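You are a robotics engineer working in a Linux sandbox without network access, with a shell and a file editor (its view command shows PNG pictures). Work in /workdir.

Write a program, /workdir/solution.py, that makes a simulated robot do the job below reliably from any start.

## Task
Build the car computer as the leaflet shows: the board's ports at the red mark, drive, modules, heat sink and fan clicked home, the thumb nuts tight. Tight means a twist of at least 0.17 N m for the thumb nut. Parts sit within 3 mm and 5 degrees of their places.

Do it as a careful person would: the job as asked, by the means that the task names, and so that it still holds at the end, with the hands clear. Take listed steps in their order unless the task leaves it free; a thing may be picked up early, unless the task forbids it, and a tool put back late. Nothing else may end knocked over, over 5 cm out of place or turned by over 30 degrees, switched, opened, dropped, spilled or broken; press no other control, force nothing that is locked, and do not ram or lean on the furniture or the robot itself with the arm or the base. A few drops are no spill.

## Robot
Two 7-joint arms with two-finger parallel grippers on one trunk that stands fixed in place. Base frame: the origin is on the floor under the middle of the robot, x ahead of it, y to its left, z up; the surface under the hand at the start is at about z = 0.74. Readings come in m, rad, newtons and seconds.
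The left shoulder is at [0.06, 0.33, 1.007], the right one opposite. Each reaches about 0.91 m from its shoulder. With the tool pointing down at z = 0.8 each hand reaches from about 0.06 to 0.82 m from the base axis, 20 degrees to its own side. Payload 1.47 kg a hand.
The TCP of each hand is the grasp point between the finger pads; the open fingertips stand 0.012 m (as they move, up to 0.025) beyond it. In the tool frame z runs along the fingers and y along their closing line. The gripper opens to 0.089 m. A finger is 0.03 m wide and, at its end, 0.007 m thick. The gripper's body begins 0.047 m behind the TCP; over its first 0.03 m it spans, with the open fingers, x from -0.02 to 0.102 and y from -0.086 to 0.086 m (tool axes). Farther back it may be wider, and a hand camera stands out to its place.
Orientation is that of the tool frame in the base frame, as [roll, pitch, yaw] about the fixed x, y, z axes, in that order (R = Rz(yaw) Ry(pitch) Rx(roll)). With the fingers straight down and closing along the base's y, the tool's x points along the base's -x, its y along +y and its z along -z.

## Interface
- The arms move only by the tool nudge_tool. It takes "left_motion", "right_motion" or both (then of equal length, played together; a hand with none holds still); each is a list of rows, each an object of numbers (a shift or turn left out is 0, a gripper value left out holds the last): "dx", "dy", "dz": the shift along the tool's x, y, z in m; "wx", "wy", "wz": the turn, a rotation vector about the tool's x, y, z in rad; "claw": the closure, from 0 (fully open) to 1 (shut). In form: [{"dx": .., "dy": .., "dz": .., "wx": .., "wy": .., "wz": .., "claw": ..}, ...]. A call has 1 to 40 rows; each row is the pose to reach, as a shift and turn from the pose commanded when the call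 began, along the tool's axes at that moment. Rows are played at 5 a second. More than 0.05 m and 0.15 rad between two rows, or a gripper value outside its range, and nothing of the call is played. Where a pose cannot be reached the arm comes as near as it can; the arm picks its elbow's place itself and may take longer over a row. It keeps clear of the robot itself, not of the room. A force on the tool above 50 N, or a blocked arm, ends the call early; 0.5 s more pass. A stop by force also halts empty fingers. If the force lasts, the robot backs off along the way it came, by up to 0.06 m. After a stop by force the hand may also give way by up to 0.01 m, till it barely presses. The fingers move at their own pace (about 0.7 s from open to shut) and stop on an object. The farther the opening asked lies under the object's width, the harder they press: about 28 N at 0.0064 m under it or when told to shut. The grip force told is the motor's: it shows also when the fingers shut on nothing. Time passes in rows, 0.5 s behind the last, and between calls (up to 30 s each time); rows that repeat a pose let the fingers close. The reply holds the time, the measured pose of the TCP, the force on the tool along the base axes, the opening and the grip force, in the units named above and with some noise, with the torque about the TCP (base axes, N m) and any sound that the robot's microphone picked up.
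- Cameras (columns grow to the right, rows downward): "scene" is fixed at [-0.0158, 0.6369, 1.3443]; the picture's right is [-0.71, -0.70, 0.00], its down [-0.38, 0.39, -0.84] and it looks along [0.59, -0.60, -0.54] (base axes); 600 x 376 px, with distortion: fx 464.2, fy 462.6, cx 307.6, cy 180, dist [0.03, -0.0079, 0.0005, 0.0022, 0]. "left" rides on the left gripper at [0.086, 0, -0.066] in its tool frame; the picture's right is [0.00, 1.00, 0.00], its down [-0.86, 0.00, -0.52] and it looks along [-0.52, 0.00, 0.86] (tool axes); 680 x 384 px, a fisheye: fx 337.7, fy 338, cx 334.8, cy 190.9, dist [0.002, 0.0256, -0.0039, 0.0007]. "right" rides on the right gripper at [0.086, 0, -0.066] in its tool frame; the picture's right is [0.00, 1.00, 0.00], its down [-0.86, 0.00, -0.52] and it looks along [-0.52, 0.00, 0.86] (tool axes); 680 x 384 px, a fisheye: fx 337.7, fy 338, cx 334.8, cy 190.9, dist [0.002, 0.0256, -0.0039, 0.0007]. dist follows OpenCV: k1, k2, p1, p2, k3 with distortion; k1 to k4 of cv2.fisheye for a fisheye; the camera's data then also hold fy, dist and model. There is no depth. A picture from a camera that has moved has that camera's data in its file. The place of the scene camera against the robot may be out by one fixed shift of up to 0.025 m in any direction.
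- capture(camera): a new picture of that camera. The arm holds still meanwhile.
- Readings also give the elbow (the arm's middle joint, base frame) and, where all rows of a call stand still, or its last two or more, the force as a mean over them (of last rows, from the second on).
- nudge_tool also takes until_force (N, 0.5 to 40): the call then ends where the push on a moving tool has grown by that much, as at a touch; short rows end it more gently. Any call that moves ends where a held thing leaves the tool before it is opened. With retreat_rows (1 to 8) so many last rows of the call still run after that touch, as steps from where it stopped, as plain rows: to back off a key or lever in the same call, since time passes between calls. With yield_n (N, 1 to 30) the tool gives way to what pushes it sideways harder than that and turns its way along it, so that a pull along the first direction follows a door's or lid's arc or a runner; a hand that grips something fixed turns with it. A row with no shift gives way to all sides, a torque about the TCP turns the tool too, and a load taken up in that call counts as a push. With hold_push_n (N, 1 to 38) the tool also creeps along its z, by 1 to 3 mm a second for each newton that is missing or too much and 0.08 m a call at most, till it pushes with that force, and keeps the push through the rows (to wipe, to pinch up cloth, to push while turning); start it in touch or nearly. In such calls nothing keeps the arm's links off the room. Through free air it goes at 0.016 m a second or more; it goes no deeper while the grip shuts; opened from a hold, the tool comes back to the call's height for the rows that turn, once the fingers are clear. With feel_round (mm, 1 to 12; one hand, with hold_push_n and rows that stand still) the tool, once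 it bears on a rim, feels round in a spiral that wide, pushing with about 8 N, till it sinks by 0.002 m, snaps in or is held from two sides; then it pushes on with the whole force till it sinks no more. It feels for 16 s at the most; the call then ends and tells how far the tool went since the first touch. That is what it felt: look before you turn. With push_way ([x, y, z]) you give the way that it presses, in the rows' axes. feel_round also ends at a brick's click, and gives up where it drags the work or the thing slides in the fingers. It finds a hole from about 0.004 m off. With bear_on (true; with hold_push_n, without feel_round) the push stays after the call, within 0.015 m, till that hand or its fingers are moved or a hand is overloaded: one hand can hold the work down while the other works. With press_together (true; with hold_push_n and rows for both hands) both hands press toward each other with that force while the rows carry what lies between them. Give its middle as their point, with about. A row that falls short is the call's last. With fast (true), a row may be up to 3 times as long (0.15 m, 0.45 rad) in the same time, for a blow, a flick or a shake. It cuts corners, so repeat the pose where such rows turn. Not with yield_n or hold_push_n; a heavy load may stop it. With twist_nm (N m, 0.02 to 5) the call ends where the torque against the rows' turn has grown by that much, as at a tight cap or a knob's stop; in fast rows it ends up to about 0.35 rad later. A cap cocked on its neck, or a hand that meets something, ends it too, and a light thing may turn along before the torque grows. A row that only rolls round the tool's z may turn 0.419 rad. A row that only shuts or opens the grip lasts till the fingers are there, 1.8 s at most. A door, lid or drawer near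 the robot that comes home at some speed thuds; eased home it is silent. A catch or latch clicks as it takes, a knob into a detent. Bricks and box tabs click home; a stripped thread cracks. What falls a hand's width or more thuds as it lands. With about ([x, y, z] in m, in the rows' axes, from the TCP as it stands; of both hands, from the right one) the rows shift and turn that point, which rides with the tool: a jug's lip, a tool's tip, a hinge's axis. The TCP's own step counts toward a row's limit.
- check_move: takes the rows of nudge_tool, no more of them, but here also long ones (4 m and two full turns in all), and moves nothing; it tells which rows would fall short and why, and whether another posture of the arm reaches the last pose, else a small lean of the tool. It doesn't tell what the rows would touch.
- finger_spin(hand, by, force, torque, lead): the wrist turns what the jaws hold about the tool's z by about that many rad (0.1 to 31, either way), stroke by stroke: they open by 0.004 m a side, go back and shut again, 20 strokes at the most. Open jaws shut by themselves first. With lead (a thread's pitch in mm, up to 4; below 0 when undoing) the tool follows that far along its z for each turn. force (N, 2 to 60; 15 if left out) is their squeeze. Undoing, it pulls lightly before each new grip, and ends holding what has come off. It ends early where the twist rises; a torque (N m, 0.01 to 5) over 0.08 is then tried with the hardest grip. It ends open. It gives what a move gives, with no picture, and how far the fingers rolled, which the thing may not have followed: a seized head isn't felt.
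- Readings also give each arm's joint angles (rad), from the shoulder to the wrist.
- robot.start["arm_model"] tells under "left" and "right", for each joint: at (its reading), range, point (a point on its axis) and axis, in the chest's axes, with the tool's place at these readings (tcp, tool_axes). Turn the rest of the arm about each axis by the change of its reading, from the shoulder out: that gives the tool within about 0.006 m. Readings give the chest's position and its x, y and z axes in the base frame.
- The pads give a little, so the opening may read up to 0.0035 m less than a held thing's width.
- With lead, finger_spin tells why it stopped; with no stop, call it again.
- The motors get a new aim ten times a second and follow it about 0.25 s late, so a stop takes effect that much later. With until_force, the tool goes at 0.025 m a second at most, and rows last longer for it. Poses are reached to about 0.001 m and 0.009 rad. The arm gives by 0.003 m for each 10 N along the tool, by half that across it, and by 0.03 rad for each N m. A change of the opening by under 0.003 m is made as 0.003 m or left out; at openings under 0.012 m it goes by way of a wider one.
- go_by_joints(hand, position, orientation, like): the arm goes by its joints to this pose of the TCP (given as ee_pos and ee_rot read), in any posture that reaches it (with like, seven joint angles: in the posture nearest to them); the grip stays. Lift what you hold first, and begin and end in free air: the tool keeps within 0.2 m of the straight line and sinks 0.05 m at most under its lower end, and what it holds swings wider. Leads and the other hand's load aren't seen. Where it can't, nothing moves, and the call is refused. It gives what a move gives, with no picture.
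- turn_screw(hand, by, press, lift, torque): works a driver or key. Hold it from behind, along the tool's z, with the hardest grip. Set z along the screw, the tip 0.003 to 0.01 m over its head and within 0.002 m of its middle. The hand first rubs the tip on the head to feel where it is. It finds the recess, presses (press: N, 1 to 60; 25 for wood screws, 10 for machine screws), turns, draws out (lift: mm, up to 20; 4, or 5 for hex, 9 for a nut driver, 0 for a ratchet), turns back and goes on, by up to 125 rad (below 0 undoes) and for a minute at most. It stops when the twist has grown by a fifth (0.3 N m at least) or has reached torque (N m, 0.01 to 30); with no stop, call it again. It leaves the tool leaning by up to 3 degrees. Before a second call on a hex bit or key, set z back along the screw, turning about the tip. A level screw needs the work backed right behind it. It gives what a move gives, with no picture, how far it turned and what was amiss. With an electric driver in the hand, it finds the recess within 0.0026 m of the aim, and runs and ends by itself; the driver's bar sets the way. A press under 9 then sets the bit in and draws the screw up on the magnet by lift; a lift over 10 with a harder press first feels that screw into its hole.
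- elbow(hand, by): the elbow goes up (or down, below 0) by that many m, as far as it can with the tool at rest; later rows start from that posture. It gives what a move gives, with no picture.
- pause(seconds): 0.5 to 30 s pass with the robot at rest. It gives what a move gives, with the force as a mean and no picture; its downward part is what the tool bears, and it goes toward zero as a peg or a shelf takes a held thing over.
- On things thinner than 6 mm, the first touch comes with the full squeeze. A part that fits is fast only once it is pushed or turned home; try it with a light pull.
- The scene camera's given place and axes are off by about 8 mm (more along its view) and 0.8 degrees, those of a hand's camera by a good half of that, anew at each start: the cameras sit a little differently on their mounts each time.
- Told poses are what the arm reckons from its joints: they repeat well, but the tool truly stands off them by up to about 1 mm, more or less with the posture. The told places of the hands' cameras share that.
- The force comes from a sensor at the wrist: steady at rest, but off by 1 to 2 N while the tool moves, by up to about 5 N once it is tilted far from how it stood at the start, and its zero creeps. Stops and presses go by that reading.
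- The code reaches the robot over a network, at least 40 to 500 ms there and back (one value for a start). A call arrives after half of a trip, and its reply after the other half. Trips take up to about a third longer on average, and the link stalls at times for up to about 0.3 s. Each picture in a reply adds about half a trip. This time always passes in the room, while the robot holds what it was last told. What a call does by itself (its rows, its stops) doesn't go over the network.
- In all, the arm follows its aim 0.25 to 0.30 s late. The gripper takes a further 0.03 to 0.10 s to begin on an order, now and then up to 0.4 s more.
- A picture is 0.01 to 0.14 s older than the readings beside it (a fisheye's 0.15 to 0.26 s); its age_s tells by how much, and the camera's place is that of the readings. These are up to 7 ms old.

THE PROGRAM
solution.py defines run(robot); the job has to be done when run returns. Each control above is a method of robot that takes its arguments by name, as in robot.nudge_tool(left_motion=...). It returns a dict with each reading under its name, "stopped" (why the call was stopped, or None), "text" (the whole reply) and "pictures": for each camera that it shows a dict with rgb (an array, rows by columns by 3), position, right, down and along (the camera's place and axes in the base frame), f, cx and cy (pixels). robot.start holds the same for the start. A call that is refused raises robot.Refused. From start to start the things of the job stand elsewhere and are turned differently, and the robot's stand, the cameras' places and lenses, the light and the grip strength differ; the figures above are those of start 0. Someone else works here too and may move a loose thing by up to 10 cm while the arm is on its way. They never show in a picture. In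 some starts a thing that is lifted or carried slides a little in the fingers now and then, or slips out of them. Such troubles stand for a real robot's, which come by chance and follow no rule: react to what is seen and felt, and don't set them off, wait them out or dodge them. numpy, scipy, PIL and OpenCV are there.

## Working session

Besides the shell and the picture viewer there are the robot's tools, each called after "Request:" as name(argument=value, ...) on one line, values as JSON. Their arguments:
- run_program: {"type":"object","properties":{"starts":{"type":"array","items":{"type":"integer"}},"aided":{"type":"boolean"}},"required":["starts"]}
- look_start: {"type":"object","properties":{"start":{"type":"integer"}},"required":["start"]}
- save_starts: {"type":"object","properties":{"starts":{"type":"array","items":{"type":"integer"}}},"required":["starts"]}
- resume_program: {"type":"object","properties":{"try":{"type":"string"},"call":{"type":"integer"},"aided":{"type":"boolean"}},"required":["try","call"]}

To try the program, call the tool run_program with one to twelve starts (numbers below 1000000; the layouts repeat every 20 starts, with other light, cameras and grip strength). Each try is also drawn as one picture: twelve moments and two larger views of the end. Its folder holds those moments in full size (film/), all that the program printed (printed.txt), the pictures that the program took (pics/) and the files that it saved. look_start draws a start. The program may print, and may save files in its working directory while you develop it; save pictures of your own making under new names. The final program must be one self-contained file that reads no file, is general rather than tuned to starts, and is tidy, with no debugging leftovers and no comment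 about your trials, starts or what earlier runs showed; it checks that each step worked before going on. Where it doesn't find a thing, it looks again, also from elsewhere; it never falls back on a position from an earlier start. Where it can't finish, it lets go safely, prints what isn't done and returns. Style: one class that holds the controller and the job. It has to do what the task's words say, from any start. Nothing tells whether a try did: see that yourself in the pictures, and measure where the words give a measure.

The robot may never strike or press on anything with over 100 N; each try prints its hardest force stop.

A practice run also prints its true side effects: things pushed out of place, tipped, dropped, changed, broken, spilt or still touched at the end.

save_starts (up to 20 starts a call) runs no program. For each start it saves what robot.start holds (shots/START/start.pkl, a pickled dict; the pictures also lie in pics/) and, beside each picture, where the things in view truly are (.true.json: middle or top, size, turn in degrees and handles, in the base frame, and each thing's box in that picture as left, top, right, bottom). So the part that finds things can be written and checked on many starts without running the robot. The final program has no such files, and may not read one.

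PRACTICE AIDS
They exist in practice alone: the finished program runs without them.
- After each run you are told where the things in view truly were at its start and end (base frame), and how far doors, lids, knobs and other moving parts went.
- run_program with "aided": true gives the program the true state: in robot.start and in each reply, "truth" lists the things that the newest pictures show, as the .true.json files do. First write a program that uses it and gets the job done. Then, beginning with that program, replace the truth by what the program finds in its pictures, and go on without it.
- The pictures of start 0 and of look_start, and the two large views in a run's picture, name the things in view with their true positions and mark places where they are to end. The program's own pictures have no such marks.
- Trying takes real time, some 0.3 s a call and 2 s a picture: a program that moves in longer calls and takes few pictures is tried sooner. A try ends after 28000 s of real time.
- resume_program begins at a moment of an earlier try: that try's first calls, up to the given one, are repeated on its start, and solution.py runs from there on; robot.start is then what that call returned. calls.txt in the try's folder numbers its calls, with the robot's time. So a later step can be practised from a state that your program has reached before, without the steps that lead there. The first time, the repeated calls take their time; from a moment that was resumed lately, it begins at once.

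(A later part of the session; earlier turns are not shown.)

View /workdir/pics/m.png

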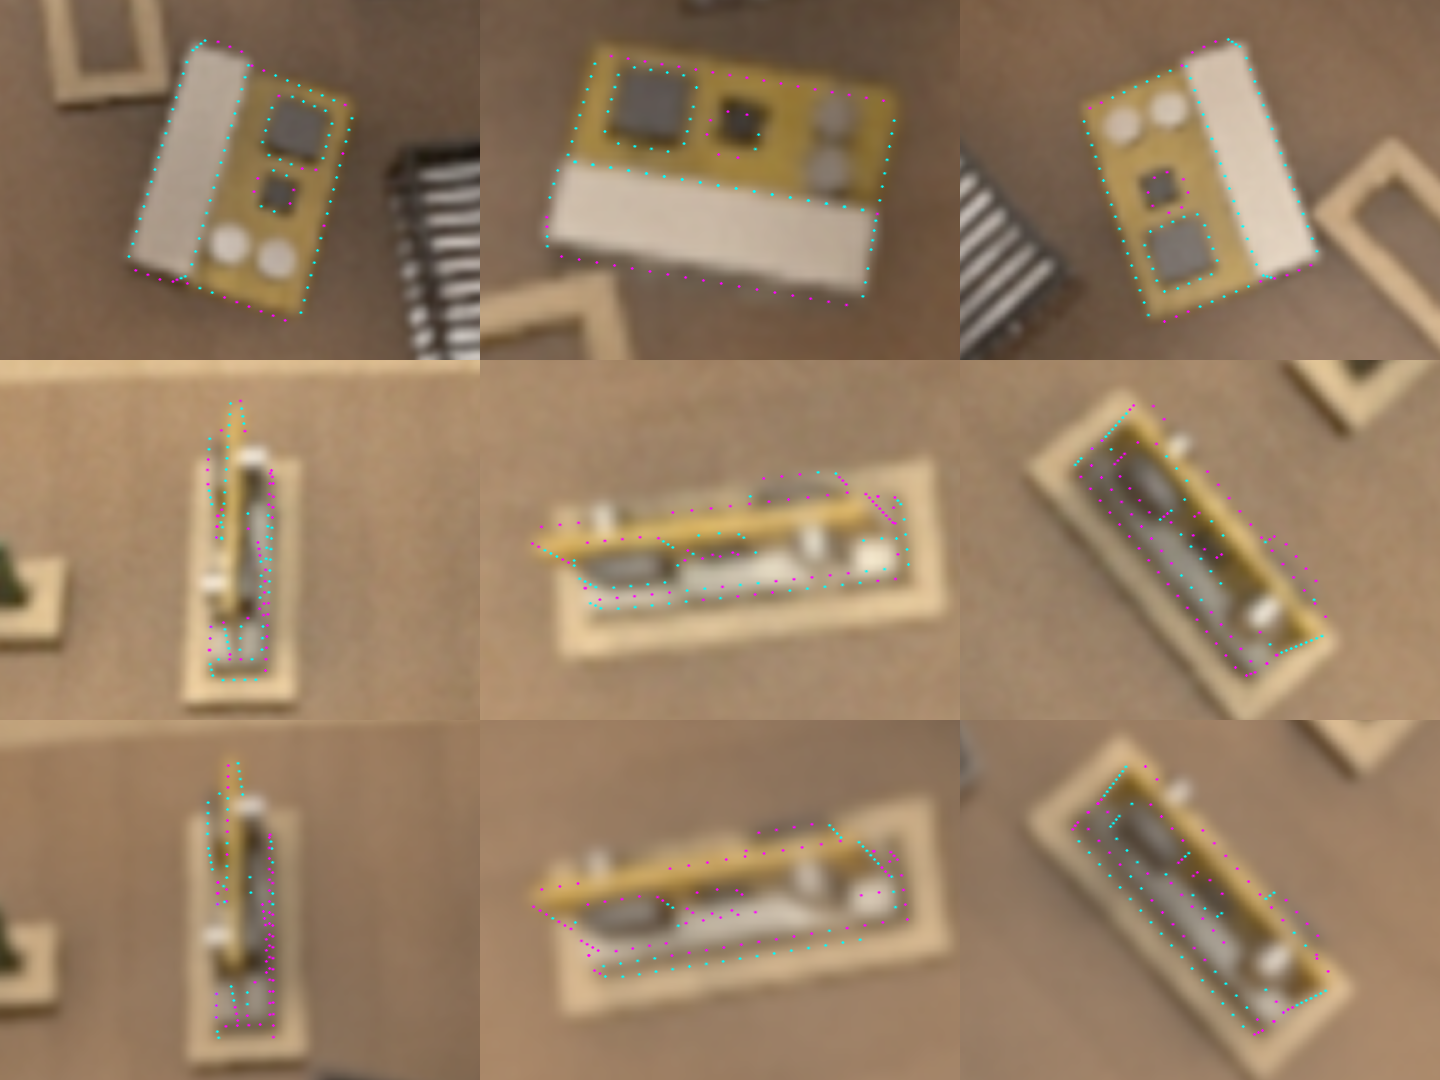

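```bash
cd /workdir && wc -l src/*.py dev/*.py && cat dev/mk.sh
```

```text
   195 src/a_head.py
   118 src/b_shapes.py
    35 src/c2_hand.py
    39 src/c_parts.py
   124 src/d_sight.py
    88 src/e2_grips.py
   263 src/e_find.py
   166 src/f1_move.py
   162 src/f2_see.py
    94 src/f3_plan.py
   219 src/f4_job.py
     4 src/g_run.py
     2 dev/arm.py
    47 dev/ba.py
    46 dev/ba2.py
    46 dev/ba3.py
    43 dev/base0.py
    71 dev/base1.py
    26 dev/cam0.py
    19 dev/col2.py
    50 dev/collect.py
    91 dev/dims.py
     1 dev/e.py
    43 dev/exp1.py
    14 dev/exp2.py
    43 dev/exp3.py
    14 dev/exp4.py
    87 dev/exp_base.py
    20 dev/fake.py
    19 dev/kin0.py
    83 dev/log.py
    33 dev/meas.py
    16 dev/mkstate.py
    18 dev/mont.py
    10 dev/state.py
     2 dev/sub.py
    11 dev/t1.py
    21 dev/t10.py
     8 dev/t11.py
     3 dev/t2.py
    15 dev/t3.py
     7 dev/t4.py
    12 dev/t5.py
    10 dev/t6.py
    33 dev/t7.py
     9 dev/t8.py
    17 dev/t9.py
  2497 total
#!/bin/bash
# usage: mk.sh [tail files]  -> solution.py   (default tail: src/g_run.py)
cd /workdir; cat src/a_head.py src/b_shapes.py src/c_parts.py src/c2_hand.py src/d_sight.py src/e_find.py src/e2_grips.py src/f1_move.py src/f2_see.py src/f3_plan.py src/f4_job.py "${@:-src/g_run.py}" > solution.py; python3 -m py_compile solution.py
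```

```bash
cd /workdir && cat src/a_head.py src/b_shapes.py src/c_parts.py
```

```text
"""Build the small car computer: drive, board, modules, heat sink, fan, spacers, cover and thumb nuts.

Every part is found by fitting its shape to pictures of the hand cameras, which are calibrated first
on the chassis and on the fingers. A part is measured again in the fingers, against the place where it
goes, before it is set in, and each step is checked by feel and by sight.
Poses are 4 x 4 matrices in the base frame, in metres; shapes are written in millimetres.
"""
import functools
import itertools
from types import SimpleNamespace

import cv2
import numpy as np
from scipy.spatial.transform import Rotation

MM = 0.001
HANDS = ("left", "right")
UP = np.array([0.0, 0.0, 1.0])
FULL_OPENING = 0.0888


# ---------------------------------------------------------------- poses

def pose(place=(0, 0, 0), turn=(0, 0, 0)):
    """Pose from a place and a rotation vector or matrix."""
    result = np.eye(4)
    result[:3, :3] = turn if np.ndim(turn) == 2 else cv2.Rodrigues(np.asarray(turn, float))[0]
    result[:3, 3] = place
    return result


def shift(x=0.0, y=0.0, z=0.0):
    return pose((x, y, z))


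def spin(x=0.0, y=0.0, z=0.0):
    return pose(turn=(x, y, z))


def invert(a):
    return pose(-a[:3, :3].T @ a[:3, 3], a[:3, :3].T)


def carry(a, points):
    return np.asarray(points) @ a[:3, :3].T + a[:3, 3]


def twist(a):
    """A pose as six numbers: its shift and its rotation vector."""
    return np.r_[a[:3, 3], Rotation.from_matrix(a[:3, :3]).as_rotvec()]


def unit(v):
    return v / (np.linalg.norm(v, axis=-1, keepdims=True) + 1e-12)


def swing(a, b):
    """The shortest rotation that takes direction a to direction b."""
    axis = np.cross(a, b)
    angle = np.arctan2(np.linalg.norm(axis), np.dot(a, b))
    return pose(turn=angle * (unit(axis) if np.linalg.norm(axis) > 1e-9 else np.array([1.0, 0, 0])))


def heading(a):
    return np.arctan2(a[1, 0], a[0, 0])


def tilt(a):
    return np.arccos(np.clip(a[2, 2], -1, 1))


def fingers_down(yaw=0.0, lean=0.0):
    """Tool orientation; at yaw 0 the camera looks along x, and lean swings the fingertips that way."""
    return spin(z=yaw) @ spin(y=np.pi - lean)


def tip_length(opening):
    """How far the fingertips stand beyond the TCP."""
    return np.sqrt(0.055 ** 2 - (opening / 2 - 0.009) ** 2) - 0.030


# ---------------------------------------------------------------- arms

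def make_arm(model, chest):
    points = np.array(model["point"]) + chest
    axes = unit(np.array(model["axis"]))
    tool = pose(np.array(model["tcp"]) + chest, np.array(model["tool_axes"]).T)
    return SimpleNamespace(rest=np.array(model["at"]), limits=np.array(model["range"]), points=points,
                           axes=axes, tool=tool, shoulder=points[0], side=-np.sign(axes[0, 2]))


def forward(arm, joints):
    """The tool's pose, and a point and the direction of each joint's axis."""
    chain, points, axes = np.eye(4), np.zeros((7, 3)), np.zeros((7, 3))
    for k in range(7):
        points[k], axes[k] = carry(chain, arm.points[k]), chain[:3, :3] @ arm.axes[k]
        turn = cv2.Rodrigues(arm.axes[k] * (joints[k] - arm.rest[k]))[0]
        chain = chain @ pose(arm.points[k] - turn @ arm.points[k], turn)
    return chain @ arm.tool, points, axes


def spare_reach(arm, tool):
    """By how much the arm is short of being stretched at this pose."""
    along = tool[:3, 2]
    wrist = tool[:3, 3] - 0.247 * along - arm.shoulder
    axial = wrist @ along
    return 0.649 - np.hypot(axial, np.linalg.norm(wrist - axial * along) - 0.076)


def bearing(arm, point):
    return np.arctan2(point[1] - arm.shoulder[1], point[0] - arm.shoulder[0])


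def wrist_roll(arm, tool):
    """About where the last joint stands at this pose."""
    upright = swing(tool[:3, 2], -UP) @ tool @ spin(y=np.pi)
    return (arm.side * (heading(upright) - bearing(arm, carry(tool, -0.247 * UP)))) % (2 * np.pi) - np.pi


def posture(arm, tool):
    """Joint angles for a pose with the elbow up and room to the joints' limits, or None."""
    if spare_reach(arm, tool) < 0.002:
        return None
    way = bearing(arm, carry(tool, -0.247 * UP))
    lean = np.arcsin(tool[:2, 2] @ [np.cos(way), np.sin(way)])
    joints = np.array([-arm.side * way, 0.3, 0.0, 1.8, 0.0, 1.04 - lean, wrist_roll(arm, tool)])
    ease = np.array([0.0, 0.0, 1.0, 0.0, 0.5, 0.0, 0.0])
    low, high = arm.limits[:, 0] + 0.12, arm.limits[:, 1] - 0.12
    weight = np.array([300, 300, 300, 100, 100, 100])
    for _ in range(40):
        now, points, axes = forward(arm, joints)
        miss = np.r_[tool[:3, 3] - now[:3, 3], twist(tool @ invert(now))[3:]]
        slope = np.r_[np.cross(axes, now[:3, 3] - points).T, axes.T] * weight[:, None]
        excess = np.clip(joints, low, high) - joints
        stiff = 100.0 * (excess != 0)
        step = np.linalg.solve(slope.T @ slope + np.diag(ease + stiff + 0.3),
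                               slope.T @ (miss * weight) - ease * joints + stiff * excess)
        joints = joints + step * min(1.0, 0.4 / (np.abs(step).max() + 1e-9))
        if np.abs(step).max() < 2e-3:
            break
    reached = np.abs(miss[:3]).max() < 0.001 and np.abs(miss[3:]).max() < 0.005
    return joints if reached and np.abs(excess).max() < 0.04 and abs(joints[2]) < 0.9 else None


def raised(arm, tool, height):
    """The pose lifted to at least that height, and drawn in as far as the arm's reach demands."""
    tool = shift(z=max(height - tool[2, 3], 0)) @ tool
    inward = unit((arm.shoulder - tool[:3, 3]) * [1, 1, 0])
    return shift(*(inward * 1.1 * max(0.004 - spare_reach(arm, tool), 0))) @ tool


# ---------------------------------------------------------------- cameras

def to_pixels(view, points):
    """Pixels of points given in the camera's frame (fisheye model)."""
    radius = np.hypot(points[..., 0], points[..., 1]) + 1e-9
    angle = np.minimum(np.arctan2(radius, points[..., 2]), 1.6)
    a2, k = angle * angle, view.dist
    bent = angle * (1 + a2 * (k[0] + a2 * (k[1] + a2 * (k[2] + a2 * k[3]))))
    return points[..., :2] * (bent / radius)[..., None] * view.focal + view.centre


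def to_rays(view, pixels):
    """Unit rays in the camera's frame."""
    flat = (np.asarray(pixels, float) - view.centre) / view.focal
    bent = np.hypot(flat[..., 0], flat[..., 1]) + 1e-9
    angle, k = bent, view.dist
    for _ in range(6):
        a2 = angle * angle
        angle = bent / (1 + a2 * (k[0] + a2 * (k[1] + a2 * (k[2] + a2 * k[3]))))
    return np.concatenate([flat * (np.sin(angle) / bent)[..., None], np.cos(angle)[..., None]], -1)


def camera_of(view):
    return view.tool @ view.eye.mount


def project(view, points):
    return to_pixels(view, carry(invert(camera_of(view)), points))


def on_level(view, pixels, height):
    """Where the rays of these pixels meet a level plane."""
    camera = camera_of(view)
    rays = to_rays(view, pixels) @ camera[:3, :3].T
    return camera[:3, 3] + rays * ((height - camera[2, 3]) / np.minimum(rays[..., 2], -0.05))[..., None]


def sample(image, pixels):
    """Bilinear samples of an image; zero outside it."""
    flat = np.asarray(pixels, np.float32).reshape(-1, 2)
    count = len(flat)
    grid = np.resize(flat, (count // 1024 + 1, 1024, 2)) if count else np.zeros((1, 1, 2), np.float32)
    values = cv2.remap(image, grid, None, cv2.INTER_LINEAR)
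    return values.reshape(-1, *image.shape[2:])[:count].reshape(*np.shape(pixels)[:-1], *image.shape[2:])


# ---------------------------------------------------------------- shapes

def box(colour, x0, x1, y0, y1, z0, z1):
    return [(colour, False, np.array([x0, y0, z0]) * MM, np.array([x1, y1, z1]) * MM)]


def rod(colour, x, y, radius, z0, z1):
    return [(colour, True, np.array([x - radius, y - radius, z0]) * MM, np.array([x + radius, y + radius, z1]) * MM)]


def frame(colour, x0, x1, y0, y1, z0, z1, wall):
    return (box(colour, x0, x1, y0, y0 + wall, z0, z1) + box(colour, x0, x1, y1 - wall, y1, z0, z1)
            + box(colour, x0, x0 + wall, y0, y1, z0, z1) + box(colour, x1 - wall, x1, y0, y1, z0, z1))


def both_ways(solids):
    """The solids together with their copies turned by half a turn."""
    flip = np.array([-1, -1, 1])
    return solids + [(colour, is_round, np.minimum(low * flip, high * flip), np.maximum(low * flip, high * flip))
                     for colour, is_round, low, high in solids]


def make_shape(solids, spacing=2.5):
    """A union of boxes and upright rods, with points along their edges and the two faces that meet there."""
    rows, eye = [], np.eye(3)
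    for index, (colour, is_round, low, high) in enumerate(solids):
        middle, half = (low + high) / 2, (high - low) / 2
        if colour is None:
            continue
        if is_round:
            for angle in np.arange(0, 2 * np.pi, min(0.4, spacing * MM / half[0])):
                out = np.array([np.cos(angle), np.sin(angle), 0.0])
                rows += [(index, *(middle + out * half[0] + s * half[2] * UP), *out, *(s * UP)) for s in (-1, 1)]
            for z in np.arange(low[2] + MM, high[2] - MM, spacing * MM):
                rows += [(index, middle[0], middle[1], z, 0, 0, 0, 0, 0, s) for s in (-1, 1)]
            continue
        for k in range(3):
            count = int((2 * half[k] - 1.5 * MM) / (spacing * MM) + 0.7)
            steps = ((np.arange(count) + 0.5) / max(count, 1) * 2 - 1) * (half[k] - 0.75 * MM)
            for a, b in itertools.product((eye[k - 1], -eye[k - 1]), (eye[k - 2], -eye[k - 2])):
                rows += [(index, *(middle + (a + b) * half + step * eye[k]), *a, *b) for step in steps]
    rows = np.array(rows).reshape(-1, 10)
    colours, is_round, low, high = zip(*solids)
    first, last = np.min(low, axis=0), np.max(high, axis=0)
    return SimpleNamespace(colours=np.array([colour or "" for colour in colours]), round=np.array(is_round),
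                           low=np.array(low), high=np.array(high), middle=(first + last) / 2,
                           half=(last - first) / 2, radius=np.linalg.norm(last - first) / 2,
                           owner=rows[:, 0].astype(int), points=rows[:, 1:4], face_a=rows[:, 4:7], face_b=rows[:, 7:])


def ray_depths(shape, origin, rays):
    """For each ray and solid, the distance at which the ray enters it, or infinity."""
    slow = 1 / np.where(np.abs(rays) < 1e-9, 1e-9, rays)[:, None, :]
    near, far = (shape.low - origin) * slow, (shape.high - origin) * slow
    near, far = np.minimum(near, far), np.maximum(near, far)
    enter = np.maximum(np.maximum(near[..., 0], near[..., 1]), near[..., 2])
    leave = np.minimum(np.minimum(far[..., 0], far[..., 1]), far[..., 2])
    if shape.round.any():
        low, high = shape.low[shape.round], shape.high[shape.round]
        offset = (low + high)[:, :2] / 2 - origin[:2]
        flat = np.sum(rays[:, :2] ** 2, 1, keepdims=True) + 1e-12
        along = rays[:, :2] @ offset.T / flat
        square = along ** 2 - (np.sum(offset ** 2, 1) - ((high - low)[:, 0] / 2) ** 2) / flat
        chord = np.sqrt(np.maximum(square, 0))
        enter[:, shape.round] = np.maximum(enter[:, shape.round], along - chord)
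        leave[:, shape.round] = np.minimum(leave[:, shape.round], along + chord)
    return np.where((enter < leave) & (enter > 0), enter, np.inf)


def clearance(shape, points):
    """Distance of each point from the shape; negative inside."""
    offset = np.abs(points[:, None, :] - (shape.low + shape.high) / 2)
    half = (shape.high - shape.low) / 2
    beyond = offset - half
    radial = np.hypot(offset[..., 0], offset[..., 1]) - half[:, 0]
    beyond[..., 0] = np.where(shape.round, radial, beyond[..., 0])
    beyond[..., 1] = np.where(shape.round, -1.0, beyond[..., 1])
    return (np.linalg.norm(np.maximum(beyond, 0), axis=2) + np.minimum(beyond.max(2), 0)).min(1)


def distance_from(obstacles, points):
    """Distance of each point from the nearest of some shapes with their poses."""
    return np.min([clearance(shape, carry(invert(place), points)) for shape, place in obstacles], axis=0)


def gap(bodies, obstacles, enough):
    """The least distance between two lists of shapes with their poses, as far as it is less than enough."""
    least = enough
    for (shape, place), (other, at) in itertools.product(bodies, obstacles):
        relative = invert(at) @ place
        if np.linalg.norm(carry(relative, shape.middle) - other.middle) > shape.radius + other.radius + least:
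            continue
        for solid, points in ((other, carry(relative, shape.points)), (shape, carry(invert(relative), other.points))):
            points = points[np.all(np.abs(points - solid.middle) < solid.half + max(least, 0), axis=1)]
            least = clearance(solid, points).min(initial=least)
    return least


def contour(shape, origin):
    """The outline of each solid as seen from a point: edge points, directions, outward normals and solids."""
    points, a, b = shape.points.copy(), shape.face_a.copy(), shape.face_b
    tangents = np.cross(a, b)
    flank = ~a.any(1)
    if flank.any():
        radius = (shape.high - shape.low)[shape.owner[flank], :1] / 2
        toward = (origin - points[flank]) * [1, 1, 0]
        ratio = np.minimum(radius / (np.linalg.norm(toward, axis=1, keepdims=True) + 1e-9), 1)
        a[flank] = unit(toward) * ratio + np.cross(b[flank], unit(toward)) * np.sqrt(1 - ratio ** 2)
        points[flank] += a[flank] * radius
        tangents[flank] = UP
    sight = unit(origin - points)
    keep = np.where(flank, np.abs(sight[:, 2]) < 0.98, (np.sum(a * sight, 1) > 0) != (np.sum(b * sight, 1) > 0))
    keep &= np.abs(np.sum(tangents * sight, 1)) < 0.98
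    outward = unit(np.cross(tangents, sight))
    outward *= np.sign(np.sum(outward * np.where(flank[:, None], a, a + b), 1))[:, None]
    return np.flatnonzero(keep), points[keep], tangents[keep], outward[keep]


# ---------------------------------------------------------------- the parts, each with its origin under its middle

POSTS = [(x, y) for x in (-56, 56) for y in (-46, 46)]
SOLIDS = dict(
    chassis=box("grey", -90, 90, -75, 75, 6.4, 9.4) + box("red", -35, 35, 62, 71, 10, 13.5)
    + both_ways(box("black", 39.4, 43, -31, 31, 10, 15.7) + box("black", 24, 43, 27.4, 31, 10, 15.7)
                + box("black", 24, 43, -31, -27.4, 10, 15.7))
    + sum((rod("yellow", x, y, 5.6, 10, 29) + rod("metal", x, y, 2.9, 29, 87.7) for x, y in POSTS), []),
    drive=box("grey", -38.6, 38.6, -26.6, 26.6, 0, 9.3) + box("white", -30, 30, -21, 8.6, 9.5, 9.52)
    + box("blue", -30, 30, 8.6, 21, 9.5, 9.52),
    board=box("green", -66, 66, -56, 56, 0.4, 2) + sum((rod("hole", x, y, 3.7, 2, 2.02) for x, y in POSTS), [])
    + sum((box("metal", x - 8.8, x + 8.8, 37, 54.8, 2, 18) for x in (-20, 0, 20)), [])
    + frame("black", -44, 8, -23, 29, 2, 6.7, 2.5) + box("metal", -33, -3, -12, 18, 2, 4)
    + frame("yellow", 31, 41, -37, 37, 2, 8.8, 2.5) + frame("white", -30, 20, -52, -36, 2, 8.8, 2.5),
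    power=box("ivory", -22, 22, -5, 5, 0, 8.9) + box("bright", -22, 22, -5, 5, 8.9, 8.905)
    + box("yellow", -22, 22, -0.8, 0.8, 8.9, 33.3)
    + both_ways(box("dull", -17.5, -6.5, -5, -0.8, 17, 28) + box("dull", -3.5, 3.5, -2.2, -0.8, 18, 25)
                + box(None, 8, 16, -5, -0.8, 14, 29)),
    memory=box("green", -0.8, 0.8, -33.7, 33.7, 3.6, 30.2) + box("gold", -0.8, 0.8, -33.7, 33.7, 0, 3.6)
    + both_ways(sum((box("chip", 0.8, 2, y - 5.9, y + 5.9, 8.4, 25.8) for y in (-24, -8, 8, 24)), [])),
    sink=box("metal", -22.8, 22.8, -22.8, 22.8, 0, 15) + frame("black", -23, 23, -23, 23, 15, 18, 2.5),
    fan=box("black", -19.8, 19.8, -19.8, 19.8, 0.5, 11.5) + rod("blue", 0, 0, 7, 11.5, 11.8),
    spacer=rod("red", 0, 0, 7, 0, 42) + rod("hole", 0, 0, 3.6, -0.02, 0) + rod("hole", 0, 0, 3.6, 42, 42.02),
    cover=box("glass", -68, 68, -58, 58, 0.5, 4) + box("metal", -23.8, 23.8, -5.6, 5.6, 4, 21.8)
    + sum((rod("hole", x, y, 3.7, 4, 4.02) for x, y in POSTS), []),
    nut=rod("yellow", 0, 0, 12.5, 6, 15) + rod("yellow", 0, 0, 7, 0, 6)
    + rod("hole", 0, 0, 3.2, -0.02, 0) + rod("hole", 0, 0, 3.2, 15, 15.02),
    left_mat=box("brown", -130, 130, -135, 135, 0, 8) + box("pale", 15, 105, 11, 19, 8, 17)
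    + box("pale", 15, 105, 81, 89, 8, 17) + frame("pale", 34.5, 115.5, -83.5, -66.5, 8, 16, 5.5)
    + frame("pale", -13, 9, -108, -52, 8, 14, 4.5),
    right_mat=box("brown", -130, 130, -110, 110, 0, 8) + box("pale", 20, 110, -39, -31, 8, 17)
    + box("pale", 20, 110, 31, 39, 8, 17) + sum((rod("pale", -40, y, 2, 8, 16) for y in (-78, -26, 26, 78)), []),
    leaflet=box("white", 7, 307, -210, 210, 0, 2) + box(None, 0, 7, -210, 210, 0, 2),
    room=box(None, 0, 1000, 0, 1200, -40, 0) + box(None, -600, 1000, -100, 0, -40, 900),
)
LEAFLET_SLOPE = 1.05
SHAPES = {name: make_shape(solids) for name, solids in SOLIDS.items()}
```

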